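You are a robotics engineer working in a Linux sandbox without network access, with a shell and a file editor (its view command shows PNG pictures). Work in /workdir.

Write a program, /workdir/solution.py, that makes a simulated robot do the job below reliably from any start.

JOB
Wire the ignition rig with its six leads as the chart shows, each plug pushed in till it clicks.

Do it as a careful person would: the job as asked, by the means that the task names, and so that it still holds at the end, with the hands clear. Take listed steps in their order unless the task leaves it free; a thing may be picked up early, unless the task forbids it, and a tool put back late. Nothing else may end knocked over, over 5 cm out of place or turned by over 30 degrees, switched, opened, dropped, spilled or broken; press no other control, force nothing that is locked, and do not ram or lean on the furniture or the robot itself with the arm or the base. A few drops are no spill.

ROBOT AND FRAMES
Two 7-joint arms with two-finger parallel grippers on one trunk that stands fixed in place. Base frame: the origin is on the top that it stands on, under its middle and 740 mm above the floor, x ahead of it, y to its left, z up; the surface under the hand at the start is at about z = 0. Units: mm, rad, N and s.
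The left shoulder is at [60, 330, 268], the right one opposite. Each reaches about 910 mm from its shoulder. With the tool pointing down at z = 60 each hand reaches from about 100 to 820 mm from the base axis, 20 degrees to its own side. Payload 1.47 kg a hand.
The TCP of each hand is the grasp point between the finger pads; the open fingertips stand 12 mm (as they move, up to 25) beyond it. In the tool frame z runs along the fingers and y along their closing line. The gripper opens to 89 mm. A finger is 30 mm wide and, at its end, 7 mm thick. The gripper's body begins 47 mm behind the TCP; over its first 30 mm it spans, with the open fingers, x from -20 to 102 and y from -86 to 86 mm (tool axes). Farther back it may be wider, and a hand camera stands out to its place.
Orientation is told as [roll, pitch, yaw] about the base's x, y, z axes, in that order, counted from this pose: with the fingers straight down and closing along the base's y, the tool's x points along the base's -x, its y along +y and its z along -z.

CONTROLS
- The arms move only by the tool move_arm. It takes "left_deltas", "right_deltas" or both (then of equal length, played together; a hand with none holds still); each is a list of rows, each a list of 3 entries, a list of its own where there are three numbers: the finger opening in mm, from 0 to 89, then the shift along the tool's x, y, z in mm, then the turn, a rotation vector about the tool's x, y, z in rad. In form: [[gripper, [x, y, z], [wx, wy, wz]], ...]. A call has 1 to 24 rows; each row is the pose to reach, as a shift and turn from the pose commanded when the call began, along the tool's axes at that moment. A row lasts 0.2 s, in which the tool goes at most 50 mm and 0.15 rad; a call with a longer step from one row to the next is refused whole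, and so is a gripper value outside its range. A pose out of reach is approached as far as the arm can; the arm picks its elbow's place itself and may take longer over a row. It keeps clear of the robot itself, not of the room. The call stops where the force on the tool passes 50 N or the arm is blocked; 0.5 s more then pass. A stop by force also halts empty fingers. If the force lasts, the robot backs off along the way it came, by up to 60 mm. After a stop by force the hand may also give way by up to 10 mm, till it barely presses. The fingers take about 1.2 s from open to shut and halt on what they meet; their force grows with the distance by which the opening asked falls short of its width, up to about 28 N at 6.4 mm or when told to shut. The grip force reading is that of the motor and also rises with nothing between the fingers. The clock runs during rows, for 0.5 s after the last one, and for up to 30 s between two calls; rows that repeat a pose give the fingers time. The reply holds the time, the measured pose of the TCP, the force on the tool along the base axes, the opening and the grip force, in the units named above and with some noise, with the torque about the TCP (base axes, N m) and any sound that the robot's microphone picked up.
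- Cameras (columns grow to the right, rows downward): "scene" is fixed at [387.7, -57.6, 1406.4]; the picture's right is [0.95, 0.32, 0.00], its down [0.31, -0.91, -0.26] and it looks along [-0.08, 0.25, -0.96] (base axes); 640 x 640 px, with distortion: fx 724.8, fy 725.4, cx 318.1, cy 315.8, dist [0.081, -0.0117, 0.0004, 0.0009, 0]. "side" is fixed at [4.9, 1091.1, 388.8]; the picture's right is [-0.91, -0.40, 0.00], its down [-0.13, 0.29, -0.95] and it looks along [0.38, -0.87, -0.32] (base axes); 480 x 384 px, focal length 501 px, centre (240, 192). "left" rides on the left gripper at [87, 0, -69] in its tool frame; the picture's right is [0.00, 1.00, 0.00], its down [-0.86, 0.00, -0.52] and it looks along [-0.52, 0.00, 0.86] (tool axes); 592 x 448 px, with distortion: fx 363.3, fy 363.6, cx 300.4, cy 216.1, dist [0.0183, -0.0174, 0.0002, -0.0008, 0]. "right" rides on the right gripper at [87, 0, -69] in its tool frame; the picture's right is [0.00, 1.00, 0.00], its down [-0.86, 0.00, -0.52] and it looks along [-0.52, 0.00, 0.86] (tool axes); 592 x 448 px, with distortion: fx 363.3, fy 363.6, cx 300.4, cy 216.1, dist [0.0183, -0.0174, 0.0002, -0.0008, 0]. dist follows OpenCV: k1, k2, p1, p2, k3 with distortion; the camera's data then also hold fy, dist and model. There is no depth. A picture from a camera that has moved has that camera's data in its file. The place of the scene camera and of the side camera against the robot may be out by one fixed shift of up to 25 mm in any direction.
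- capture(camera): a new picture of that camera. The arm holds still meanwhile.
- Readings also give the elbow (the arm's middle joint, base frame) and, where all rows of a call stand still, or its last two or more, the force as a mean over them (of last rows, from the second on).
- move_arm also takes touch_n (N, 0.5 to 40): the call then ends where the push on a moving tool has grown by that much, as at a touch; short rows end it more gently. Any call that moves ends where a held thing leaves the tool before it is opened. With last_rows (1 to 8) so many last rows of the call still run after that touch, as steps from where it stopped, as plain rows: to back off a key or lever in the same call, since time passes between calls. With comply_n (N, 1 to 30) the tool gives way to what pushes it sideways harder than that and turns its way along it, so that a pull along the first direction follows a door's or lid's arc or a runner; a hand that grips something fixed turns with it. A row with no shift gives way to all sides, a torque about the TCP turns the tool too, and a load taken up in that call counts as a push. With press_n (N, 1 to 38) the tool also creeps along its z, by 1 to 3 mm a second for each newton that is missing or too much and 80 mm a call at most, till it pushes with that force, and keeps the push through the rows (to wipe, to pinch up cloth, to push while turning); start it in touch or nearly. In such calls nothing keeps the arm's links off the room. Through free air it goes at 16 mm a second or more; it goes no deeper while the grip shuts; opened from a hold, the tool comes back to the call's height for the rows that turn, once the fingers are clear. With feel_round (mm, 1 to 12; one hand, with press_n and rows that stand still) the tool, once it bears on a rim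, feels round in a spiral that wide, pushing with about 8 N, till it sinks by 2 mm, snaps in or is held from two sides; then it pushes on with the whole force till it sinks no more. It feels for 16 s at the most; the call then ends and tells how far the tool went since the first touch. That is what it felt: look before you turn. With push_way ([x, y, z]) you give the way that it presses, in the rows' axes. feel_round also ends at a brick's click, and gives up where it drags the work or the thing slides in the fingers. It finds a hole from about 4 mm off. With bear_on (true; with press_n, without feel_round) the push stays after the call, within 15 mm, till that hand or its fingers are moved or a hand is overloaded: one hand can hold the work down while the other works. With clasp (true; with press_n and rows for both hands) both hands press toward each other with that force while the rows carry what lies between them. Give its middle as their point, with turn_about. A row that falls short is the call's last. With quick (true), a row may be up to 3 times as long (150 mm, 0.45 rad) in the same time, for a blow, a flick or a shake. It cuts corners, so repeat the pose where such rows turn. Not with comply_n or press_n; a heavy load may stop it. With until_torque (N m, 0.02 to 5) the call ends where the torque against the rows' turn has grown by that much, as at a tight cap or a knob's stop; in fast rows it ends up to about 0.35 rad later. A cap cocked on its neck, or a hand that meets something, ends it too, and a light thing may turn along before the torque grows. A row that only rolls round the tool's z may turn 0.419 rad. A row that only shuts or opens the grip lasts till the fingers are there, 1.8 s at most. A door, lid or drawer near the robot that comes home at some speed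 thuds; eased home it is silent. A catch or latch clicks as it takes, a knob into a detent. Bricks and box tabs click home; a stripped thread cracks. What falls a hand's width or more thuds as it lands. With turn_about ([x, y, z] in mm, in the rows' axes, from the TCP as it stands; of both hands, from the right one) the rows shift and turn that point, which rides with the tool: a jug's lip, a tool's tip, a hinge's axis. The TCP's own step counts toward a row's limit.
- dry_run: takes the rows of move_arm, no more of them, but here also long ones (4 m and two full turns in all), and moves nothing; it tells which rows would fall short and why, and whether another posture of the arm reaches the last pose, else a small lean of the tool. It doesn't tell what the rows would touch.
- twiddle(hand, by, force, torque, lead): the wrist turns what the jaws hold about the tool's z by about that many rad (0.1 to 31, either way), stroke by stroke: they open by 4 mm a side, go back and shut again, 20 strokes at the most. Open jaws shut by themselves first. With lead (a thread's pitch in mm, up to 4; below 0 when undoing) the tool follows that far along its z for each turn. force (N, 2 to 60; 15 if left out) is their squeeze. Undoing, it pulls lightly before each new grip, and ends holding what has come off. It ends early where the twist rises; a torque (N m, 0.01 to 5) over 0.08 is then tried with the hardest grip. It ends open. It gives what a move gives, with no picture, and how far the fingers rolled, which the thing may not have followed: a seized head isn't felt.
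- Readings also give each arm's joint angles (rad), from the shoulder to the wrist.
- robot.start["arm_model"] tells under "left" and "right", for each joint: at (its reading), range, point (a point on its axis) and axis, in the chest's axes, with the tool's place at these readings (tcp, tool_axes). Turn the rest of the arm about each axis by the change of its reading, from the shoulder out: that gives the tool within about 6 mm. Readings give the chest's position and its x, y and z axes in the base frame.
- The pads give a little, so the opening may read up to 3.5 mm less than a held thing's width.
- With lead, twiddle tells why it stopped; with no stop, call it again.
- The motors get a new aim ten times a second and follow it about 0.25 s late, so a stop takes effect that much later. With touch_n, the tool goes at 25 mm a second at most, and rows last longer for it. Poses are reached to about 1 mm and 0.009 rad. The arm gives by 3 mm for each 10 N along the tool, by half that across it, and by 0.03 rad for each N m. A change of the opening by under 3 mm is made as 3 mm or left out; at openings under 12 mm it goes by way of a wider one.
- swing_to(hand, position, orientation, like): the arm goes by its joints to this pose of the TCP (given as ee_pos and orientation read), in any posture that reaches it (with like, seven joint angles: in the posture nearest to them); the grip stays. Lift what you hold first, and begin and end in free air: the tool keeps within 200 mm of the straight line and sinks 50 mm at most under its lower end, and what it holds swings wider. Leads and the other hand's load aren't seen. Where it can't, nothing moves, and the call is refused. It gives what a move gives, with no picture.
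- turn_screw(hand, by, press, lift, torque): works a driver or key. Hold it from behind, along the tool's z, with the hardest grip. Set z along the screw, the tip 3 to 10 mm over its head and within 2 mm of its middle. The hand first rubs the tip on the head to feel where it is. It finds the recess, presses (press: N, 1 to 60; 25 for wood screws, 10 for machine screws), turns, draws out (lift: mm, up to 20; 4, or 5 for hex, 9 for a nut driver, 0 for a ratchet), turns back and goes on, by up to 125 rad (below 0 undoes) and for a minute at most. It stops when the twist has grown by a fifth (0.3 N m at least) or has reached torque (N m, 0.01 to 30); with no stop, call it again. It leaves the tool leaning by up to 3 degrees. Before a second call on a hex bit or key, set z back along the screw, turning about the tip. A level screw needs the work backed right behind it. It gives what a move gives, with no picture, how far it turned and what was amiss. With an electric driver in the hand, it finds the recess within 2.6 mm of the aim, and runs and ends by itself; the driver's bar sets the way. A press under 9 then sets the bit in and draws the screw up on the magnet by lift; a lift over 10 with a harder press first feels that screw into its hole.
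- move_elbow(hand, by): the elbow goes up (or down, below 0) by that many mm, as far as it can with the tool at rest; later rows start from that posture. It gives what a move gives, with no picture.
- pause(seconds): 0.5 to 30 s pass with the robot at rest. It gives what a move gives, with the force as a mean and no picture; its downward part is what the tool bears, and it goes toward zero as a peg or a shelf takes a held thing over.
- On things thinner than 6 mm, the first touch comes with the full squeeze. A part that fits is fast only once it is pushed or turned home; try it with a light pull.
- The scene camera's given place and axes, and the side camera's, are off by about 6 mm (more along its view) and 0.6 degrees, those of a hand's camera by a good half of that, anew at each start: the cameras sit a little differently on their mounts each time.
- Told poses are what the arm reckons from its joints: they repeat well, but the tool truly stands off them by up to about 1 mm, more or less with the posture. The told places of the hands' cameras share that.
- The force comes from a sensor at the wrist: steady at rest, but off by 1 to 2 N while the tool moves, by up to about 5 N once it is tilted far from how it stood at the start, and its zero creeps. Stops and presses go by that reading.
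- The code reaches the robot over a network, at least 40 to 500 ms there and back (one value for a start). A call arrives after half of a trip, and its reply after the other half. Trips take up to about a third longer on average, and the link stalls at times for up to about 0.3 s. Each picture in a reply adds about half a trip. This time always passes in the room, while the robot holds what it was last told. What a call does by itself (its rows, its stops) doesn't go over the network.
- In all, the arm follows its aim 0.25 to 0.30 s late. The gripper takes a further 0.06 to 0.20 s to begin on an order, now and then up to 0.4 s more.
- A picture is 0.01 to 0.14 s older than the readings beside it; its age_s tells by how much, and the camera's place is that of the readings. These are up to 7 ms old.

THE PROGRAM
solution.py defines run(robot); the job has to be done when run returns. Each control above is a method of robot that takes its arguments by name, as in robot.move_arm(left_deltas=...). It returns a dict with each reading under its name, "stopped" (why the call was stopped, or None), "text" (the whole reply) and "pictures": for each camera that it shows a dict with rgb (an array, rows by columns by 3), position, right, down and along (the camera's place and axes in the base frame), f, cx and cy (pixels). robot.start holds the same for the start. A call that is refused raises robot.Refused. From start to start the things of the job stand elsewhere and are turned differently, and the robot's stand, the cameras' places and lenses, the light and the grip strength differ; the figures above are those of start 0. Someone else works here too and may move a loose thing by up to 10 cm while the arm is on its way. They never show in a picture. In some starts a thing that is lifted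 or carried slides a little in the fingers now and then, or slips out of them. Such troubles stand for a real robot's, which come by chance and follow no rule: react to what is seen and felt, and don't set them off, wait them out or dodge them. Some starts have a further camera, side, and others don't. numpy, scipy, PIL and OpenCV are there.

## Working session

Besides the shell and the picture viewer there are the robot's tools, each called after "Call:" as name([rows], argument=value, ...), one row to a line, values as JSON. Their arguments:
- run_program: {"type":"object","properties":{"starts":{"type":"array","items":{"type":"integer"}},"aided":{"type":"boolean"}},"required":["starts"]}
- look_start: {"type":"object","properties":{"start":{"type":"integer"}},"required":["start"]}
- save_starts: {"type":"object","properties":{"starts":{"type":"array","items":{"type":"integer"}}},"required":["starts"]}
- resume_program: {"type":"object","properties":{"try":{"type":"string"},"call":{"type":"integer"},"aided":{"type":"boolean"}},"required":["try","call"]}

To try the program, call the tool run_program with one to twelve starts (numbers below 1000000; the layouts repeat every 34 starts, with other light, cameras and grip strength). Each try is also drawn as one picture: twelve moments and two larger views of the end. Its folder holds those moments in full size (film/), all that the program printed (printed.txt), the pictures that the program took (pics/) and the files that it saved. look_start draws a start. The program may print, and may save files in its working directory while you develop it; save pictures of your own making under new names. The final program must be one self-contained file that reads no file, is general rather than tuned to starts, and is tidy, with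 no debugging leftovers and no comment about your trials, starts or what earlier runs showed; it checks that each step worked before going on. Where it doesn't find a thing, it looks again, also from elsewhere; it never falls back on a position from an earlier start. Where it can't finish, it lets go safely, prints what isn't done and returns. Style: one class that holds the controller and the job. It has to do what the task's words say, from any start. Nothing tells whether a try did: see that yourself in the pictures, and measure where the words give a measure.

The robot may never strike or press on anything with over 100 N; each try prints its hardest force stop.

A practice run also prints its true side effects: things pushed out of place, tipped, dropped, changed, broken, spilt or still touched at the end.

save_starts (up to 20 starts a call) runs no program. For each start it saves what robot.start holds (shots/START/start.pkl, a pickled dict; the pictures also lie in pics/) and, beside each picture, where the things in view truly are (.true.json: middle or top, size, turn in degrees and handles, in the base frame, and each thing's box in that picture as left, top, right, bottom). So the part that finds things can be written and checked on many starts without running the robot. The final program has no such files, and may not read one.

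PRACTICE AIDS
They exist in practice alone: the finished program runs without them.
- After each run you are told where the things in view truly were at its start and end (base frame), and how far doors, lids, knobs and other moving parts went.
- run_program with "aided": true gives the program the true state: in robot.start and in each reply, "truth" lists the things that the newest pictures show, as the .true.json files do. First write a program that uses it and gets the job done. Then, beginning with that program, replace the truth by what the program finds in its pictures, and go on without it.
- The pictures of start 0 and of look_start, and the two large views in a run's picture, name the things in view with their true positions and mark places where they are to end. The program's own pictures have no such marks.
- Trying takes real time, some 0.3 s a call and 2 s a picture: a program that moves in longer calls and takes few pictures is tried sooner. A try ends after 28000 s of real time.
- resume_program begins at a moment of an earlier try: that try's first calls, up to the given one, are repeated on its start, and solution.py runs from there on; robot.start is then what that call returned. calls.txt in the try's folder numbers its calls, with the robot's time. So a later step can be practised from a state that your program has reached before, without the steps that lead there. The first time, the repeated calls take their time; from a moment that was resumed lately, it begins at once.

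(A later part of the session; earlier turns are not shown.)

View /workdir/runs/009_start16/film.png

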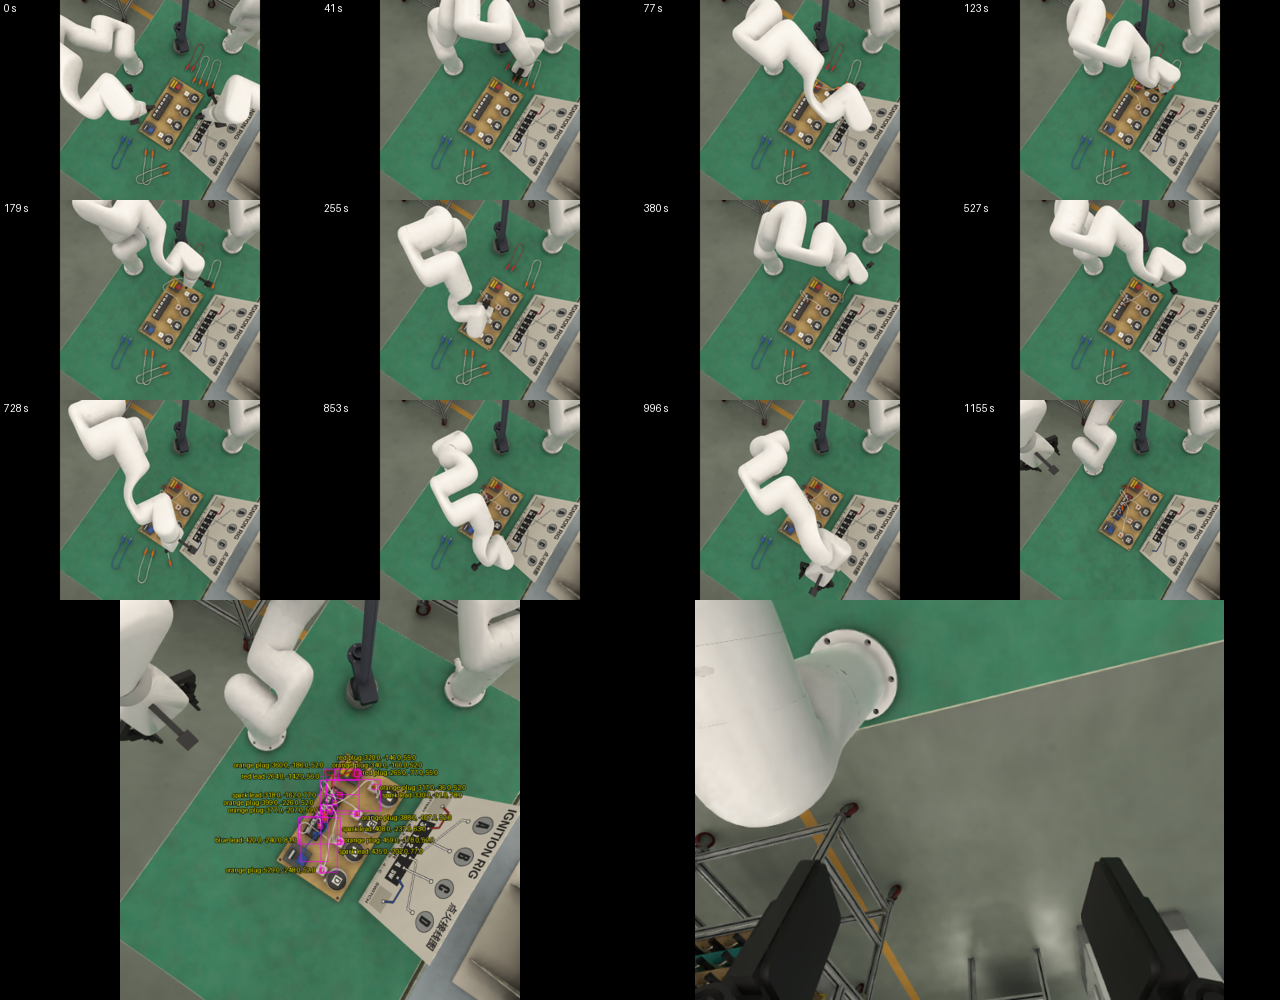

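```bash
cd /workdir; wc -l src/*.py; cat src/p0_head.py src/p1_core.py
```

```text
   71 src/p0_head.py
  116 src/p1_core.py
  115 src/p2a_rig.py
   91 src/p2b_chart.py
  241 src/p3_plugs.py
   67 src/p4_cords.py
  280 src/p5_arms.py
  139 src/p6_look.py
  260 src/p7_plan.py
  211 src/p8_hand.py
  103 src/p9_job.py
    4 src/run.py
 1698 total
"""Wires the ignition rig as its chart shows.

Lengths are in mm, angles in rad, forces in N. The rig's frame has X toward the
chart, Y toward the battery and z up from the table.
"""
import itertools
from types import SimpleNamespace as Item

import cv2
import numpy as np
from scipy.optimize import least_squares
from scipy.spatial.transform import Rotation

HANDS = ("left", "right")
UP = np.array([0.0, 0.0, 1.0])
TOOL_AT_REST = np.diag([-1.0, 1.0, -1.0])
CAMERA_IN_TOOL = np.array([87.0, 0.0, -69.0])
CAMERA_AXES = Rotation.from_matrix([[0, 1, 0], [-0.856, 0, -0.518], [-0.518, 0, 0.856]]).as_matrix()
FINGER_END, FINGER_HALF = 25.2, 15.0
WIDE_OPEN, TAKE_OPEN, LEAVE_OPEN, BOOT_OPEN = 89.0, 25.0, 19.0, 7.5

# The hand as boxes in the tool's frame: x from and to, half width in y, z from and to,
# whether it widens with the fingers, and the gap that it should keep from things.
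HAND_BOXES = np.array([
    (-15, 15, 7, 8, FINGER_END, 1, 0.7), (-15, 15, 12, -14, 8, 1, 1.5), (-15, 15, 18, -25, -14, 1, 2.5),
    (-18, 18, 48, -48, -25, 1, 4), (-21, 28, 56, -80, -48, 0, 5), (-38, 38, 54, -185, -80, 0, 5),
    (-55, -31, 17, -118, -83, 0, 5), (71, 108, 15, -99, -66, 0, 5), (37, 88, 15, -126, -92, 0, 5)])
# The same more coarsely, as balls: x, y, z, radius, and which way it goes as the fingers open.
HAND_BALLS = np.array(
    [(x, 4 * s, 15, 12, s) for x in (-7, 7) for s in (-1, 1)]
    + [(0, y * s, z, r, s) for y, z, r in ((5, -6, 17), (24, -35, 26)) for s in (-1, 1)]
    + [(2, y * s, z, r, 0) for y, z, r in ((28, -68, 33), (18, -108, 45)) for s in (-1, 1)]
    + [(0, 0, -152, 52, 0), (-43, 0, -100, 26, 0), (90, 0, -83, 25, 0), (55, 0, -110, 22, 0)])
# The mast between the arms, as rods: two ends and a radius.
MAST = (((0, 0, 0), (0, 0, 50), 55), ((-100, 0, 105), (52, 0, 105), 36), ((0, 0, 115), (-270, 0, 1100), 26))
FOLDED = np.array([0.0, -0.55, 0.0, 1.85, 0.0, 1.8, 0.0])
PARKED = np.array([0.0, -0.95, 0.0, 2.15, 0.0, 1.95, 0.0])

# The rig: sockets (X, Y), all with their mouths at one height.
MOUTH_Z = 41.0
SOCKETS = {
    "A": (19, 150), "B": (19, 50), "C": (19, -50), "D": (19, -150),
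    "3V": (-57, 70), "1": (-57, 42), "2": (-57, 14), "3": (-57, -14),
    "4": (-57, -42), "SW": (-57, -70),
    "battery": (-48, 157.5), "switch": (-48, -157.5),
}
CYLINDER_X, CYLINDER_Z = 73.0, 44.0
LABEL_X = -80.0
SCREW = (106.0, 196.0, 11.0)
BOARD = (114.0, 204.0)
# The bench's uprights and header board stand behind this X.
BACK_X = 345.0

# The chart: places on its sheet, to the right of its middle and up from its foot.
CHART_SIZE = (420.0, 300.0)
CHART_STRIP = {"1": -51.0, "2": -17.0, "3": 17.0, "4": 51.0}
CHART_POSTS = {"A": -141.0, "B": -47.0, "C": 47.0, "D": 141.0}

# A plug, along its axis from the front face of its body toward the pin.
PLUG_RADIUS, BODY_LENGTH, BOOT_END = 6.5, 28.0, 36.8
PIN_LENGTH = {"orange": 14.0, "red": 9.0, "blue": 9.0}
PLUG_COUNT = {"orange": 8, "red": 2, "blue": 2}
CORD_LENGTH, CORD_STEP = 338.0, 6.0
HIGHEST_CARRY = 170.0
# Angles in degrees at which the fingers may lie to a plug, and how little each is liked.
SLANTS = {35: 0, 45: 0.3, 55: 0.8, -45: 1.0, -55: 1.0, -65: 1.3, -75: 2.0}
SHIFT_SLANTS = {90: 0, -90: 0, 70: 0.2, -70: 0.2, 50: 0.4, -55: 0.4, 35: 0.6}
# Where the pin feels for a hole, one try after another: along and across the fingers' plane.
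PROBES = ((0, 0), (2.2, 0), (-2.2, 0), (0, 2), (0, -2), (4.4, 0), (-4.4, 0), (2.2, 2), (-2.2, -2), (2.2, -2), (-2.2, 2))


class Wiring:
    """The two arms, what their cameras have found, and the job itself."""

    def __init__(self, robot):
        self.robot = robot
        self.state = robot.start
        self.mount = {name: np.zeros(6) for name in HANDS}
        self.models = {hand: self.arm_model(hand) for hand in HANDS}
        self.aim = {hand: self.pose(hand) for hand in HANDS}
        self.opening = dict.fromkeys(HANDS, WIDE_OPEN)
        self.parked = {}
        self.rig = self.chart = self.active = None
        self.sightings, self.failures, self.heard, self.circuit = [], [], "", {}
        self.loose, self.seated, self.cords = [], {}, []

    def note(self, *words):  #DBG
        with np.printoptions(precision=2, suppress=True, linewidth=250): print("%6.1f" % self.state["time"], *words, flush=True)  #DBG
  #DBG
    # ------------------------------------------------------------ geometry

    @staticmethod
    def unit(v):
        v = np.asarray(v, float)
        return v / np.maximum(np.linalg.norm(v, axis=-1, keepdims=True), 1e-9)

    @staticmethod
    def turn(rotvec):
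        rotvec = np.asarray(rotvec, float)
        return Rotation.from_rotvec(rotvec.reshape(-1, 3)).as_matrix().reshape(rotvec.shape + (3,))

    @staticmethod
    def heading(angle):
        return np.stack([np.cos(angle), np.sin(angle), np.zeros_like(angle)], -1)

    @staticmethod
    def rod_gap(points, first, second, radius):
        span, offset = np.subtract(second, first), points - first
        return np.linalg.norm(offset - np.clip(offset @ span / (span @ span), 0, 1)[..., None] * span, axis=-1) - radius

    @staticmethod
    def box_gap(points, low, high):
        beyond = np.maximum(low - points, points - high)
        return np.linalg.norm(np.maximum(beyond, 0), axis=-1) + np.minimum(beyond.max(-1), 0)

    def from_rig(self, points, rig=None):
        rig = self.rig if rig is None else rig
        return np.asarray(points, float) @ self.turn(UP * rig[3]).T + rig[:3]

    def to_rig(self, points):
        return (np.asarray(points, float) - self.rig[:3]) @ self.turn(UP * self.rig[3])

    def mouth(self, socket):
        return self.from_rig([*SOCKETS[socket], MOUTH_Z])

    # ------------------------------------------------------------- cameras

    def make_view(self, name, picture):
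        u, _, vt = np.linalg.svd(np.array([picture[k] for k in ("right", "down", "along")], float))
        return Item(name=name, rgb=np.asarray(picture["rgb"], np.float32), told_axes=u @ vt,
                    told_eye=np.array(picture["position"], float),
                    focal=np.array([picture["f"], picture.get("fy", picture["f"])], float),
                    centre=np.array([picture["cx"], picture["cy"]], float),
                    dist=np.array(picture.get("dist", np.zeros(5)), float), maps={})

    def placed(self, view, mount=None):
        """The camera's true place and axes (as rows), with its mount's error taken out."""
        mount = self.mount.get(view.name, np.zeros(6)) if mount is None else mount
        return view.told_eye + mount[:3] @ view.told_axes, self.turn(mount[3:]).T @ view.told_axes

    def project(self, view, points, mount=None):
        eye, axes = self.placed(view, mount)
        p = (np.asarray(points, float) - eye) @ axes.T
        depth = np.maximum(p[..., 2], 1.0)
        x, y = np.clip(p[..., 0] / depth, -1.5, 1.5), np.clip(p[..., 1] / depth, -1.5, 1.5)
        k1, k2, p1, p2, k3 = view.dist
        r2 = x * x + y * y
        radial = 1 + r2 * (k1 + r2 * (k2 + r2 * k3))
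        return np.stack([x * radial + 2 * p1 * x * y + p2 * (r2 + 2 * x * x),
                         y * radial + p1 * (r2 + 2 * y * y) + 2 * p2 * x * y], -1) * view.focal + view.centre

    def rays(self, view, pixels):
        k = np.array([[view.focal[0], 0, view.centre[0]], [0, view.focal[1], view.centre[1]], [0, 0, 1]])
        flat = cv2.undistortPoints(np.asarray(pixels, float).reshape(-1, 1, 2), k, view.dist).reshape(-1, 2)
        return self.unit(np.c_[flat, np.ones(len(flat))] @ self.placed(view)[1])

    @staticmethod
    def sample(image, pixels, outside=0.0):
        """The image's values at these pixels, interpolated."""
        h, w = image.shape[:2]
        u, v = pixels[..., 0], pixels[..., 1]
        inside = (u >= 0) & (u < w - 1) & (v >= 0) & (v < h - 1)
        u, v = np.where(inside, u, 0), np.where(inside, v, 0)
        i, j = v.astype(np.intp), u.astype(np.intp)
        a, b = u - j, v - i
        if image.ndim == 3:
            a, b, inside = a[..., None], b[..., None], inside[..., None]
        value = ((image[i, j] * (1 - a) + image[i, j + 1] * a) * (1 - b)
                 + (image[i + 1, j] * (1 - a) + image[i + 1, j + 1] * a) * b)
        return np.where(inside, value, outside)

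    @staticmethod
    def lattice(origin, first, second, half_first, half_second, step):
        """A grid of points on a plane; rows run along first, columns along second."""
        i = np.arange(-round(half_first / step), round(half_first / step) + 1) * step
        j = np.arange(-round(half_second / step), round(half_second / step) + 1) * step
        return np.asarray(origin) + i[:, None, None] * np.asarray(first) + j[None, :, None] * np.asarray(second)

    @staticmethod
    def peak(scores):
        """The highest score and its place (row, column) from the middle, to a part of a cell."""
        i, j = np.unravel_index(np.argmax(scores), scores.shape)
        if not (0 < i < scores.shape[0] - 1 and 0 < j < scores.shape[1] - 1):
            return 0.0, np.zeros(2)
        parts = [0.5 * (a - c) / min(a - 2 * b + c, -1e-9) for a, b, c in (scores[i - 1:i + 2, j], scores[i, j - 1:j + 2])]
        return scores[i, j], np.array([i, j]) + parts - (np.array(scores.shape) - 1) / 2
```

```bash
cd /workdir; cat src/p8_hand.py
```

```text
    # ------------------------------------------------- taking and plugging in

    def plug_in_hand(self, hand, hold):
        """The front and the frame of the held plug, as the hand stands now."""
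        position, tool = self.pose(hand)
        frame = tool @ hold.tool.T
        return position - frame @ hold.tcp, frame

    def get_ready(self, plans):
        """Takes a hand to the start of the best plan that the robot can follow, and returns that plan."""
        plans, trips = sorted(plans, key=lambda plan: plan.cost), 0
        while plans and trips < 6:
            hand, hold, q = plans[0].hand, plans[0].hold, plans[0].q
            alike = [plan for plan in plans if plan.hand == hand and plan.hold is hold and abs(plan.q - q).max() < 0.3]
            plans = [plan for plan in plans if not self.holds(alike, plan)]
            plan = alike[0]; self.note("plan", hand, plan.plug.colour, self.to_rig(plan.plug.front).round(), "to", plan.goal.socket or self.to_rig(plan.goal.front).round(), "slant %.0f lean %.0f twist %.0f back %.0f height %.0f cost %.1f (hold %.1f)" % (*np.degrees([hold.slant, np.arcsin(hold.frame[2, 2]), plan.twist]), hold.back, plan.goal.height, plan.cost, hold.cost))  #DBG
            if not self.use(hand) or not (self.calibrated(hand) or self.calibrate([hand])):
                trips += 1
                continue
            if self.opening[hand] != TAKE_OPEN:
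                self.grip(hand, TAKE_OPEN)
            arrived = self.travel(hand, q, self.approach(hold, 100))
            trips += 1 if arrived else 0.4
            for plan in alike if arrived else ():
                path = [self.approach(hold, distance) for distance in (50, 0, 40)]
                path += list(zip(*self.carry(hold, plan.goal, plan.twist, 12)))
                if self.in_reach(hand, path + list(zip(*self.visit(hold, plan.goal, plan.twist)))):
                    return plan
        return None

    def close_on(self, plan):
        """Goes down to a plug, looking at it again on the way, and shuts the fingers on it.

        Returns the hold as it came out, or None."""
        hand, plug, hold = plan.hand, plan.plug, plan.hold
        views = [self.capture(hand)]
        for distance in (45, 14):
            if self.move(hand, self.approach(hold, distance), step=15, touch_n=8):
                return None
            if not hold.on_cord:
                views.append(self.capture(hand))
                seen = self.settled(views, self.fit_plug(views, plug.colour, plug.front, plug.axis, trust=(3, 0.15)))
                self.note("   seen", distance, (seen.front - plug.front) @ hold.frame, np.degrees(seen.axis @ hold.frame[:, 1:]), "support %.2f" % seen.support, seen.views, "pic", self.shots)  #DBG
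                if seen.support < 0.45 or np.linalg.norm(seen.front - plan.plug.front) > 8:
                    return None
                plug, hold = seen, self.hold_on(seen, hold.slant, hold.frame[:, 1], hold.back)
        self.move(hand, self.approach(hold, 14))
        self.move(hand, self.approach(hold, 0), step=2.5, touch_n=5)
        self.note("   at plug", self.pose(hand)[0] - self.approach(hold, 0)[0], self.force(hand))  #DBG
        position = self.pose(hand)[0]
        if np.linalg.norm(position - self.approach(hold, 0)[0]) > 3:
            return None
        hold.tcp = (position - hold.front) @ hold.frame * [1, 1, 0]
        self.grip(hand, 0.0)
        self.note("   width", self.state[hand + "_gripper_width"], self.state[hand + "_grasp_force"])  #DBG
        return hold if self.gripping(hand, hold) else None

    def gripping(self, hand, hold):
        low, high = (1.5, 7) if hold.on_cord else (10.5, 15.5)
        return low < self.state[hand + "_gripper_width"] < high

    def see_hold(self, hand, hold, colour):
        """A picture of the held plug, with how far it shows the pin's tip from its reckoned place.

        If the plug has plainly slid in the fingers, the hold is set to match."""
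        view, pin = self.capture(hand), PIN_LENGTH[colour]
        front, frame = self.plug_in_hand(hand, hold)
        seen = max((self.fit_plug([view], colour, front + slide * frame[:, 0], frame[:, 0], frame[:, 2], (3, 0.2))
                    for slide in (0, 4, -4)), key=lambda fit: fit.support - 0.02 * np.linalg.norm(fit.front - front))
        T = [t for t in self.truth if "plug" in t["name"]]; c = front + frame[:, 0] * (PIN_LENGTH[colour] - BOOT_END) / 2; T = sorted(T, key=lambda t: np.linalg.norm(t["centre"] - c))[:1]  #DBG
        self.note("   in hand", (seen.front - front) @ frame, np.degrees(seen.axis @ frame[:, 1:]), "support %.2f" % seen.support, self.state[hand + "_gripper_width"], "pic", self.shots, *[("truth", (t["centre"] - c) @ frame, t.get("tilt"), round(float(np.degrees(np.arccos(-frame[2, 0]))))) for t in T])  #DBG
        import pickle; pickle.dump((view.name, front, frame, colour, self.mount, self.rig, T), open("hand_%03d.pkl" % self.shots, "wb"))  #DBG
        miss, tilt = seen.front + pin * seen.axis - front - pin * frame[:, 0], np.cross(frame[:, 0], seen.axis)
        sight = self.unit(front - self.placed(view)[0])
        miss -= (miss @ sight) * sight
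        view.miss = miss @ frame if seen.support > 0.5 else np.zeros(3)
        if seen.support > 0.55 and (np.linalg.norm(miss) > 2.5 or np.linalg.norm(tilt) > 0.12):
            position, tool = self.pose(hand)
            frame = self.turn(tilt) @ frame
            hold.tool, hold.tcp, view.miss = frame.T @ tool, (position - seen.front) @ frame, np.zeros(3)
            self.note("   SLID")  #DBG
        return view

    def sight_socket(self, views, socket):
        """A socket's mouth as the marks round it place it in these pictures."""
        marks = [mark for mark in self.rig_marks().values()
                 if np.hypot(*np.subtract(mark[0][:2], SOCKETS[socket])) < 70]
        found = [(view, self.from_rig(mark[0]), self.find_mark(view, mark, 4)) for view in views for mark in marks]
        found = [sighting for sighting in found if sighting[2] is not None]

        def misses(shift):
            errors = [self.project(view, place + shift) - pixel for view, place, pixel in found]
            return np.concatenate(errors + [shift / 1.2])

        fit = least_squares(misses, np.zeros(3), loss="cauchy")
        self.note("   socket", fit.x, len(found), "marks, off", np.linalg.norm(fit.fun[:-3].reshape(-1, 2), axis=1).round(1))  #DBG
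        return self.mouth(socket) + fit.x

    def press(self, hand, rest, limit, lowest):
        """Pushes down in steps, giving way sideways, till a click, a force of limit or the TCP's height lowest."""
        for _ in range(24):
            push = self.force(hand) - rest
            if "snap" in self.heard or push[2] > limit or self.pose(hand)[0][2] < lowest:
                break
            self.shift(hand, np.r_[np.clip(0.1 * push[:2], -0.6, 0.6), -1.5])
            self.note("   press", "%.1f" % (self.pose(hand)[0][2] - lowest), self.force(hand) - rest)  #DBG

    def feel_hole(self, hand, hold, pin, mouth, frame):
        """Sets the pin down at one place after another till it sinks; returns the force at rest, or None."""
        def over(offset, height):
            return self.hand_at(hold, mouth + frame[:, 1:] @ offset + height * UP, frame)

        def depth():
            return pin + mouth[2] - self.plug_in_hand(hand, hold)[0][2]

        for offset in PROBES:
            self.move(hand, over(offset, pin + 3.5))
            rest = self.force(hand)
            self.move(hand, over(offset, 1), step=1, touch_n=7)
            self.note("   probe", offset, "depth %.1f" % depth(), (self.force(hand) - rest) @ frame)  #DBG
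            if 1.2 < depth() < 3:
                self.press(hand, rest, 11, over(offset, pin - 3)[0][2])
            if not self.gripping(hand, hold):
                break
            if depth() > 2.6 or "snap" in self.heard:
                return rest
            self.shift(hand, UP * (3.5 + depth()))
        return None

    def push_shoulder(self, hand, hold, pin, rest):
        """Pushes a plug that stands in its socket home with the fingers' corners on its shoulder.

        That takes more force than the grip on its sides can give."""
        front, tool = self.plug_in_hand(hand, hold)[0], self.aim[hand][1]
        corner = tool @ [np.sign(hold.slant) * FINGER_HALF, 0, FINGER_END]
        over = np.r_[front[:2], self.rig[2] + MOUTH_Z + BODY_LENGTH] - corner
        self.grip(hand, LEAVE_OPEN)
        self.move(hand, (over + pin * UP, tool), step=6, touch_n=6)
        self.grip(hand, BOOT_OPEN)
        self.note("   shoulder width", self.state[hand + "_gripper_width"], self.force(hand) - rest)  #DBG
        self.move(hand, (over, tool), step=1, touch_n=10)
        self.note("   shoulder at %.1f" % (self.pose(hand)[0] - over)[2], self.state[hand + "_gripper_width"], self.force(hand) - rest)  #DBG
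        self.press(hand, rest, 36, over[2] - 5)
        self.note("   shoulder end %.1f" % (self.pose(hand)[0] - over)[2], self.state[hand + "_gripper_width"], self.force(hand) - rest)  #DBG
        self.capture(hand)  #DBG

    def plug_in(self, plan, hold):
        """Takes the held plug down into its socket; tells whether it clicked."""
        hand, colour, socket = plan.hand, plan.plug.colour, plan.goal.socket
        pin, frame = PIN_LENGTH[colour], self.tipped(hold.frame, plan.goal, plan.twist, 1.0)
        views = [self.see_hold(hand, hold, colour)]
        for height in (45, 8):
            hover = self.hand_at(hold, self.mouth(socket) + (pin + height) * UP, frame)
            if self.move(hand, hover, step=10, touch_n=6) and self.pose(hand)[0][2] > hover[0][2] + 5:
                return False
            if not self.gripping(hand, hold):
                return False
            views.append(self.see_hold(hand, hold, colour))
        mouth = self.sight_socket(views, socket) - frame @ views[-1].miss * [1, 1, 0]
        self.heard = self.heard.replace("snap", "")
        rest = self.feel_hole(hand, hold, pin, mouth, frame)
        if rest is not None:
            self.press(hand, rest, 20, self.hand_at(hold, mouth + UP, frame)[0][2])
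            self.move(hand, self.pose(hand))
            if "snap" not in self.heard:
                self.push_shoulder(hand, hold, pin, rest)
                self.move(hand, self.pose(hand))
        return "snap" in self.heard

    def lay_down(self, plan, hold):
        """Lowers the held plug to its new place on the table; tells whether it got there."""
        position, tool = self.hand_at(hold, plan.goal.front, self.tipped(hold.frame, plan.goal, plan.twist, 1.0))
        if not self.move(plan.hand, (position + 12 * UP, tool), step=10, touch_n=6):
            self.move(plan.hand, (position, tool), step=3, touch_n=4)
        return self.pose(plan.hand)[0][2] < position[2] + 15

    def withdraw(self, hand):
        """Opens the fingers and takes the hand back along them and then up."""
        self.grip(hand, LEAVE_OPEN)
        position, tool = self.aim[hand]
        back = position - 30 * tool[:, 2]
        self.move(hand, (back, tool), (back + max(170 - back[2], 40) * UP, tool), step=10, touch_n=6)

    def carry_out(self, plan):
        """Takes a plug to its goal, or else puts it back; returns the place to look at next."""
        hand, socket = plan.hand, plan.goal.socket
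        hold = self.close_on(plan)
        if hold is None:
            self.failures.append(self.approach(plan.hold, 0))
            self.grip(hand, TAKE_OPEN)
            self.move(hand, self.approach(plan.hold, 100))
            return plan.plug.front
        way = [self.approach(hold, 40)] + list(zip(*self.carry(hold, plan.goal, plan.twist, 12)))
        done = not self.move(hand, *way, step=15) and self.gripping(hand, hold)
        done = done and (self.plug_in(plan, hold) if socket else self.lay_down(plan, hold))
        self.note("RESULT", socket, bool(done), self.state[hand + "_gripper_width"])  #DBG
        if not done and self.gripping(hand, hold):
            position, tool = self.aim[hand]
            self.failures.append((position, tool))
            here = np.argmin([np.linalg.norm(position - place) + 100 * np.linalg.norm(tool - axes) for place, axes in way])
            self.shift(hand, UP * max(way[here][0][2] - position[2], 0), step=10)
            if not self.move(hand, *way[here::-1], step=15):
                self.move(hand, self.approach(hold, 2), step=5, touch_n=4)
        place, fellow = self.pose(hand)[0], self.fellow(plan.plug)
        self.withdraw(hand)
        self.loose = [plug for plug in self.loose if plug is not plan.plug]
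        if done and socket:
            self.seated[socket] = Item(colour=plan.plug.colour, front=self.mouth(socket), axis=-UP)
        other = fellow.front if fellow else plan.plug.front
        return (place + (plan.plug.front if done and socket and self.circuit[socket] in self.seated else other)) / 2
```

```bash
cd /workdir; cat src/p9_job.py src/run.py; cat src/p7_plan.py
```

```text
    # ------------------------------------------------------------- the job

    def find_rig(self):
        views = [self.make_view(name, picture) for name, picture in self.robot.start["pictures"].items()]
        self.rig = max((self.search_rig(view) for view in views), key=lambda found: found[0])[1]
        self.parked = {hand: self.parking(hand) for hand in HANDS}
        return self.calibrate(HANDS)

    def wires(self):
        """The chart's wires as (colour, socket, socket), or None if it can't be read."""
        for y, rise in ((0, 1.0), (70, 0.7), (-70, 0.7), (0, 1.6)):
            views = self.look(self.from_rig([240, y, 135]), self.from_rig([-1, 0, rise]) - self.rig[:3], 420)
            for i in range(len(views)):
                score, chart = self.find_chart(views[i:] + views[:i])
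                posts = self.read_chart(views, chart) if score > 0.6 else None
                self.note("chart", score, chart, posts)  #DBG
                if posts:
                    self.chart = chart
                    return [("orange", post, number) for number, post in sorted(posts.items())] + [
                        ("red", "battery", "3V"), ("blue", "switch", "SW")]
        return None

    def fellow(self, plug):
        """The plug at the other end of this one's cord, if that is known."""
        for cord in self.cords:
            if self.holds(cord.ends, plug):
                return cord.ends[cord.ends[0] is plug]
        return None

    def candidates(self, wire, anywhere=False):
        """The loose plugs that may go into the wire's next socket."""
        colour, *sockets = wire
        plugs = [plug for plug in self.loose if plug.colour == colour]
        begun = [self.seated[socket] for socket in sockets if socket in self.seated]
        if colour != "orange":
            return plugs
        if not begun:
            return [plug for plug in plugs if self.holds(plugs, self.fellow(plug))
                    and (anywhere or self.to_rig(plug.front)[1] * SOCKETS[sockets[0]][1] > 0)]
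        single = [plug for plug in plugs if self.fellow(plug) is None]
        count = len(plugs) + sum(plug.colour == colour for plug in self.seated.values())
        if len(single) == 1 and count == PLUG_COUNT[colour] and self.fellow(begun[0]) is None:
            return single
        return [plug for plug in plugs if self.fellow(plug) is begun[0]]

    def search(self, wire):
        """Looks round the rig, at the wire's end of it first, till it finds a plug for the wire."""
        side = np.sign(SOCKETS[wire[1]][1])
        places = [(60, 310), (-130, 260), (0, 160), (170, 260), (-190, 130), (-60, 460), (150, 460), (0, 0),
                  (60, -310), (-130, -260), (-280, 300), (-220, 0), (0, -160), (170, -260)]
        for x, y in places if wire[0] == "orange" else [places[1], places[0]] + places[2:]:
            if self.candidates(wire):
                return self.candidates(wire)
            self.survey(self.from_rig([x, side * y, 0]))
        return self.candidates(wire, anywhere=True)

    def wire_up(self, wire):
        """Plugs both ends of a lead in, as far as it can."""
        for _ in range(10):
            empty = [socket for socket in wire[1:] if socket not in self.seated]
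            plugs = self.search(wire) if empty else []
            plan = next(filter(None, map(self.get_ready, self.choices(plugs, empty[0]))), None) if plugs else None
            if plan is None:
                if empty: self.note("NO PLAN", wire, len(plugs))  #DBG
                break
            self.survey(self.carry_out(plan) * [1, 1, 0.5])

    def inspect(self):
        """Looks at the seated plugs from the side, and strikes off those that aren't home any more."""
        heard, self.heard = self.heard, ""
        fits = {socket: [] for socket in self.seated}
        for y in (110, -110):
            views = self.look(self.from_rig([-20, y, 55]), self.from_rig([-0.5, 0, 1]) - self.rig[:3], 300)
            for socket, plug in self.seated.items():
                if self.in_sight(views, self.middle(plug)):
                    fits[socket] += [self.fit_plug(views, plug.colour, plug.front + rise * UP, -UP, trust=(3, 0.05))
                                     for rise in (0, 5)]
        for socket in fits:
            fit = max(fits[socket], key=lambda fit: fit.support, default=None)
            if fit: self.note("   inspect", socket, fit.front - self.mouth(socket), "%.2f" % fit.support, fit.views)  #DBG
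            if fit and "pop" in heard and (fit.support < 0.45 or fit.front[2] > self.mouth(socket)[2] + 2):
                del self.seated[socket]

    def work(self):
        if not self.find_rig():
            return print("Not done: the rig wasn't found.")
        wires = self.wires()
        if wires is None:
            return print("Not done: the chart couldn't be read.")
        wires.sort(key=lambda wire: (-np.sign(SOCKETS[wire[1]][1]), wire[0] != "orange", abs(SOCKETS[wire[1]][1])))
        self.circuit = {one: other for wire in wires for one, other in itertools.permutations(wire[1:])}
        for _ in range(2):
            for wire in wires:
                self.wire_up(wire)
            self.inspect()
            if len(self.seated) == len(self.circuit):
                break
        for hand in HANDS:
            self.park(hand)
        for colour, first, second in wires:
            if first not in self.seated or second not in self.seated:
                print(f"Not done: the {colour} lead from {first} to {second}.")


def run(robot):
    Wiring(robot).work()
    # ------------------------------------------------------------ planning

    def solids(self, without=None):
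        """The rig and the plugs as points, with a radius for each."""
        def slab(x0, x1, y0, y1, z, step=6):
            xs, ys = (np.linspace(a, b, int((b - a) / step) + 2) for a, b in ((x0, x1), (y0, y1)))
            return np.array(list(itertools.product(xs, ys, [z])))

        parts = [slab(-BOARD[0], BOARD[0], -BOARD[1], BOARD[1], 11, 14), slab(-89, -39, -86, 86, MOUTH_Z)]
        for y in (-150, 150):
            parts += [slab(-100, -66, y - 32, y + 32, 52), slab(-66, -24, y - 32, y + 32, MOUTH_Z)]
        for post in CHART_POSTS:
            x, y = SOCKETS[post]
            cylinder = slab(CYLINDER_X - 35, CYLINDER_X + 35, y - 35, y + 35, CYLINDER_Z + 1)
            parts += [slab(x - 13, x + 13, y - 13, y + 13, MOUTH_Z),
                      cylinder[np.hypot(cylinder[:, 0] - CYLINDER_X, cylinder[:, 1] - y) < 35]]
        points = [self.from_rig(np.concatenate(parts))]
        radii = [np.zeros(len(points[0]))]
        for plug in self.loose + list(self.seated.values()):
            if plug is not without:
                points.append(plug.front + np.array([8, -3, -9, -15, -21, -26, -34, -42])[:, None] * plug.axis)
                radii.append([2, 7, 7, 7, 7, 7, 4, 2])
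        return np.concatenate(points), np.concatenate(radii)

    def hand_gaps(self, positions, tools, opening, points):
        """The distance of each of the hand's boxes from each point, for an array of poses."""
        local = np.float32((points - positions[..., None, :]) @ tools)
        x, y, z = local[..., 0], abs(local[..., 1]), local[..., 2]
        return np.stack([np.sqrt(np.maximum(np.maximum(x0 - x, x - x1), 0) ** 2
                                 + np.maximum(y - half - widens * opening / 2, 0) ** 2
                                 + np.maximum(np.maximum(z0 - z, z - z1), 0) ** 2)
                         for x0, x1, half, z0, z1, widens, _ in HAND_BOXES.tolist()], -1)

    def tightness(self, positions, tools, opening, solids, cords):
        """What it costs to have the hand at some poses, one after another; inf where it would hit something."""
        points, radii = solids
        near = np.linalg.norm(points - positions.reshape(-1, 3).mean(0), axis=1) < 260
        gaps = (self.hand_gaps(positions, tools, opening, points[near]) - radii[near, None]).min(-2, initial=99)
        x0, x1, half, z0, z1, widens, wanted = HAND_BOXES.T
        rise_x, rise_y, rise_z = np.moveaxis(tools[..., 2, :, None], -2, 0)
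        floor = (positions[..., 2:] + np.minimum(x0 * rise_x, x1 * rise_x) + np.minimum(z0 * rise_z, z1 * rise_z)
                 - (half + widens * opening / 2) * abs(rise_y))
        ease = (np.minimum(gaps, floor) / wanted).min(-2)
        cost = np.where(ease.min(-1) < 1, np.inf, 0.6 * (np.clip((4 - ease) / 3, 0, 1) ** 2).sum(-1))
        if len(cords):
            brushed = np.clip(1 - self.hand_gaps(positions, tools, opening, cords) / 10, 0, 1).max(-3)
            cost += 1.5 * np.log1p(0.08 * brushed.max(-1).sum(-1) + 0.2 * brushed[..., :2].max(-1).sum(-1))
        for position, tool in self.failures:
            alike = (np.linalg.norm(positions - position, axis=-1) < 20) & ((tools * tool).sum((-1, -2)) > 2.9)
            cost += 1.2 * alike.any(-1)
        return cost

    def cord_points(self, plug, own):
        """The points of the known cords; of this plug's own, if wanted, those away from the plug."""
        points = [np.zeros((0, 3))]
        for cord in self.cords:
            if not self.holds(cord.ends, plug):
                points.append(cord.points)
            elif own:
                points.append(cord.points[8:] if cord.ends[0] is plug else cord.points[:-8])
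        return np.concatenate(points)

    def hold_on(self, plug, slant, top, back=None):
        """A way to hold a plug. The hand leans to the side top, with the fingers at the angle slant to the
        plug and with its camera on top if that is positive; their ends begin back behind the plug's front.

        Its frame has the plug's axis and that side as its first columns;
        tool and tcp are the hand's axes and place in that frame."""
        top = self.unit(top - (top @ plug.axis) * plug.axis)
        sine, cosine, sign = np.sin(abs(slant)), np.cos(slant), np.sign(slant)
        x, z = sign * np.array([sine, cosine, 0]), np.array([cosine, -sine, 0])
        tool = np.column_stack([x, np.cross(z, x), z])
        back = back or max(21.5, 2 * FINGER_HALF * sine + 3.0)
        corners = plug.front - back * plug.axis + np.outer([0, 2 * FINGER_HALF], sine * plug.axis + cosine * top)
        depth = np.clip(corners[:, 2].min() - 0.9, 4.5, 7.5)
        return Item(slant=slant, back=back, on_cord=back > BOOT_END, front=plug.front, tool=tool,
                    frame=np.column_stack([plug.axis, top, np.cross(plug.axis, top)]),
                    tcp=np.array([-back, -depth, 0]) - tool @ [-sign * FINGER_HALF, 0, FINGER_END])

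    @staticmethod
    def hand_at(hold, front, frame):
        """The hand's pose when the plug that it holds has this one."""
        return front + frame @ hold.tcp, frame @ hold.tool

    def approach(self, hold, distances):
        """The hand's poses at these distances before it takes the plug."""
        position, tool = self.hand_at(hold, hold.front, hold.frame)
        way = self.unit(1.5 * UP - tool[:, 2])
        return position + np.multiply.outer(distances, way), np.broadcast_to(tool, np.shape(distances) + (3, 3))

    def tipped(self, frame, goal, twists, shares):
        """A plug's frame on its way to pointing down into a socket, or to lying level at another goal,
        while it turns by twists about the vertical."""
        if goal.socket:
            tipping = self.unit(np.cross(frame[:, 0], -UP)) * np.arccos(np.clip(-frame[2, 0], -1, 1))
        else:
            side = self.unit(frame[:, 2] * [1, 1, 0])
            tipping = Rotation.from_matrix(np.column_stack([np.cross(UP, side), UP, side]) @ frame.T).as_rotvec()
        turning = self.turn(np.multiply.outer(np.multiply.outer(twists, shares), UP))
        return turning @ self.turn(np.multiply.outer(shares, tipping)) @ frame

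    def goal_for(self, plug, socket, front=None):
        """Where a plug is to go, and how high it is carried there."""
        front, cords = self.mouth(socket) if socket else front, self.cord_points(plug, False)
        ends = np.array([plug.front, front + 0.1]) * [1, 1, 0]
        crossed = cords[self.rod_gap(cords * [1, 1, 0], *ends, 50) < 0, 2].max(initial=0)
        over_rig = self.box_gap(self.to_rig(np.linspace(*ends, 20))[:, :2], -np.array(BOARD), BOARD).min() < 10
        return Item(socket=socket, front=front, height=np.clip(crossed + 25, 110 if over_rig else 50, HIGHEST_CARRY))

    def carry(self, hold, goal, twists, count):
        """The hand's poses from over the plug's place to over the goal."""
        shares = np.linspace(0, 1, count + 1)
        start = np.r_[hold.front[:2], max(goal.height, hold.front[2] + 30)]
        fronts = start + shares[:, None] * (np.r_[goal.front[:2], goal.height] - start)
        return self.hand_at(hold, fronts, self.tipped(hold.frame, goal, twists, shares))

    def visit(self, hold, goal, twists):
        """The hand's poses down to the goal and, having let go, away from it."""
        position, tool = self.hand_at(hold, goal.front, self.tipped(hold.frame, goal, twists, np.ones(1)))
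        rises, backs = np.array([[50, 25, 0, 0, 0, 40, 90], [0, 0, 0, 15, 30, 30, 30]])[..., None]
        return position + rises * UP - backs * tool[..., 2], np.repeat(tool, len(rises), -3)

    def holds_on(self, plug, slants, backs=(None,), stand_in=None):
        """The holds on a plug (or on a stand-in for it) that leave the hand room, each with its cost."""
        solids, cords, holds = self.solids(plug), self.cord_points(plug, stand_in is None), []
        plug = stand_in or plug
        side, top = self.across(plug.axis)
        rolls = [0.0] if self.middle(plug)[2] < 10 else np.radians(np.arange(-180, 180, 22.5))
        for (slant, dislike), roll in itertools.product(slants.items(), rolls):
            for rank, back in enumerate(backs):
                hold = self.hold_on(plug, np.radians(slant), np.cos(roll) * top + np.sin(roll) * side, back)
                positions, tools = self.approach(hold, np.array([0, 12, 30, 60]))
                hold.cost = dislike + 0.4 * rank + abs(tools[0, 2, 1])
                hold.cost += self.tightness(positions, tools, TAKE_OPEN, solids, cords) if tools[0, 2, 2] < -0.4 else np.inf
                if np.isfinite(hold.cost):
                    holds.append(hold)
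                    break
        return sorted(holds, key=lambda hold: hold.cost)[:10]

    def cord_holds(self, plug):
        """Holds on a plug's cord, as if that ran on straight to the plug."""
        holds = []
        for index in (5, 9, 13, 17, 21):
            point, behind = plug.tail[index], BOOT_END + index * CORD_STEP
            axis = self.unit((plug.tail[index - 2] - plug.tail[index + 2]) * [1, 1, 0])
            for rise in (0, 3, 6):
                stand_in = Item(front=np.r_[point[:2], max(point[2] + rise, PLUG_RADIUS)] + behind * axis, axis=axis)
                slants = dict.fromkeys((90, -90), (index + rise) / 10)
                found = self.holds_on(plug, slants, [behind + FINGER_HALF], stand_in)[:4]
                holds += found
                if found:
                    break
        return sorted(holds, key=lambda hold: hold.cost)

    def twist_costs(self, hold, plug, goal):
        """The turns about the vertical that bring the hand to the goal with room to spare, and their costs."""
        twists = np.radians(np.arange(-180, 180, 10))
        if not goal.socket:
            level = self.tipped(hold.frame, goal, 0.0, 1.0)[:, 0]
            twists = np.array([np.arctan2(np.cross(level, goal.axis)[2], level @ goal.axis)])
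        cost = self.tightness(*(part[:, :5] for part in self.visit(hold, goal, twists)), LEAVE_OPEN,
                              self.solids(plug), self.cord_points(plug, False))
        twists, cost = np.r_[twists, twists - np.copysign(2 * np.pi, twists)], np.r_[cost, cost]
        cost += 0.12 * twists ** 2
        good = np.isfinite(cost) & (abs(twists) < 4.2)
        return twists[good], cost[good]

    def strain(self, hand, q, hold, goal, twists):
        """What it costs the arm to do the whole move from these postures before the plug; inf if it can't."""
        down = [np.broadcast_to(part, (len(q),) + part.shape) for part in self.approach(hold, np.array([60, 30, 0, 40]))]
        parts = zip(down, self.carry(hold, goal, twists, 16), self.visit(hold, goal, twists))
        _, room, gap = self.rehearse(hand, q, *(np.concatenate(part, 1) for part in parts), TAKE_OPEN,
                                     other=self.parked[HANDS[hand == "left"]])
        return np.where((room > 0.05) & (gap > 3), 4 * np.maximum(0.3 - room, 0) + np.maximum(35 - gap, 0) / 20, np.inf)

    def plans(self, plug, goal, holds, ceiling=9.0, spread=1.2):
        """Ways to take a plug to a goal by one of these holds that cost about as little as the best."""
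        plans = []
        for hold in holds:
            if hold.cost > ceiling:
                break
            twists, costs = self.twist_costs(hold, plug, goal)
            for hand in HANDS:
                cost = hold.cost + costs + 0.4 * (hand != self.active)
                if not (cost < ceiling).any():
                    continue
                starts = self.postures(hand, *self.approach(hold, np.array([100])))[0]
                starts = starts[self.clearance(hand, starts, TAKE_OPEN, other=self.parked[HANDS[hand == "left"]]) > 15]
                if not len(starts):
                    continue
                start, turn = np.array(list(itertools.product(range(len(starts)), np.flatnonzero(cost < ceiling)))).T
                q, twist = starts[start], twists[turn]
                cost = cost[turn] + self.strain(hand, q, hold, goal, twist) + 0.2 * abs(q[:, 2])
                order = np.argsort(cost)
                kinds = np.c_[np.round(twist / 0.6), np.round(q[:, 6] / 3)][order]
                plans += [Item(hand=hand, plug=plug, goal=goal, hold=hold, q=q[i], twist=twist[i], cost=cost[i])
                          for i in order[np.unique(kinds, axis=0, return_index=True)[1]] if cost[i] < ceiling]
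                ceiling = min([ceiling] + [plan.cost + spread for plan in plans])
        return plans

    def plug_in_plans(self, plug, socket, **limits):
        return self.plans(plug, self.goal_for(plug, socket), self.holds_on(plug, SLANTS), **limits)

    def spots(self, plug):
        """Free places and headings on the table for a plug, within reach of its cord; the handiest first."""
        places = self.from_rig(list(itertools.product(range(-240, 161, 40), range(-400, 401, 40), [0])))
        places[:, 2] = PLUG_RADIUS
        fronts, axes = np.repeat(places, 12, 0), np.tile(self.heading(np.arange(12) * np.pi / 6), (len(places), 1))
        bodies = fronts[:, None] + np.array([10, -15, -40])[:, None] * axes[:, None]
        board = self.box_gap(self.to_rig(bodies)[..., :2], -np.array(BOARD), BOARD).min(1)
        free = (board > 25) & (self.room_gap(bodies).min(1) > 80)
        for model in self.models.values():
            free &= np.linalg.norm((fronts - model.points[0])[:, :2], axis=1) > 230
        for other in self.loose:
            free &= (other is plug) | (np.linalg.norm(bodies - self.middle(other), axis=-1).min(1) > 42)
        fellow = self.fellow(plug)
        tied = self.holds(self.seated.values(), fellow)
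        reach = (bodies[:, 2] - (fellow.front - BOOT_END * fellow.axis if fellow else plug.tail[-1])) * [1, 1, 0]
        length = np.linalg.norm(reach, axis=1)
        bend = np.arccos(np.clip((self.unit(reach) * axes).sum(1), -1, 1))
        cost = (np.linalg.norm(fronts - plug.front, axis=1) / 200 + 0.5 * bend ** 2 + 0.2 * (1 - axes @ plug.axis)
                + np.maximum(190 - length, 0) / 80 + np.maximum(90 - board, 0) / 60)
        free &= (length < (250 if tied else 330)) & (bend < 1.9) & (np.linalg.norm(fronts - plug.front, axis=1) > 30)
        return [Item(front=fronts[i], axis=axes[i], cost=cost[i]) for i in np.argsort(cost) if free[i]]

    def shift_plans(self, plug, socket, holds):
        """Ways to lay a plug elsewhere by one of these holds, so that it can be taken to its socket from there."""
        plans, tried, loose, cords, best = [], [], self.loose, self.cords, 12.0
        for spot in self.spots(plug) if holds else ():
            if len(tried) == (12 if plans else 60):
                break
            if any(np.linalg.norm(spot.front - other.front) < 60 and spot.axis @ other.axis > 0.8 for other in tried):
                continue
            tried.append(spot)
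            goal = self.goal_for(plug, None, spot.front + 2 * UP)
            goal.axis = spot.axis
            ways = self.plans(plug, goal, holds, ceiling=best - spot.cost, spread=0.6)
            if not ways:
                continue
            self.loose = [other for other in loose if other is not plug]
            self.cords = [cord for cord in cords if not self.holds(cord.ends, plug)]
            onward = self.plug_in_plans(spot, socket, ceiling=best - spot.cost, spread=0)
            self.loose, self.cords = loose, cords
            for way in ways if onward else ():
                way.cost += spot.cost + min(plan.cost for plan in onward)
                plans.append(way)
                best = min(best, way.cost)
            if len(tried) > 12 and plans:
                break
        return plans

    def choices(self, plugs, socket):
        """Sets of plans to be tried in turn: easy ones that plug one of these plugs in,
        then hard ones and ones that lay it better first, and last ones that move it by its cord."""
        direct = [plan for plug in plugs for plan in self.plug_in_plans(plug, socket)]
        yield [plan for plan in direct if plan.cost < 3]
        yield [plan for plan in direct if plan.cost >= 3] + [
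            plan for plug in plugs
            for plan in self.shift_plans(plug, socket, self.holds_on(plug, SHIFT_SLANTS, (None, 22, 14)))]
        yield [plan for plug in plugs for plan in self.shift_plans(plug, socket, self.cord_holds(plug))]
```

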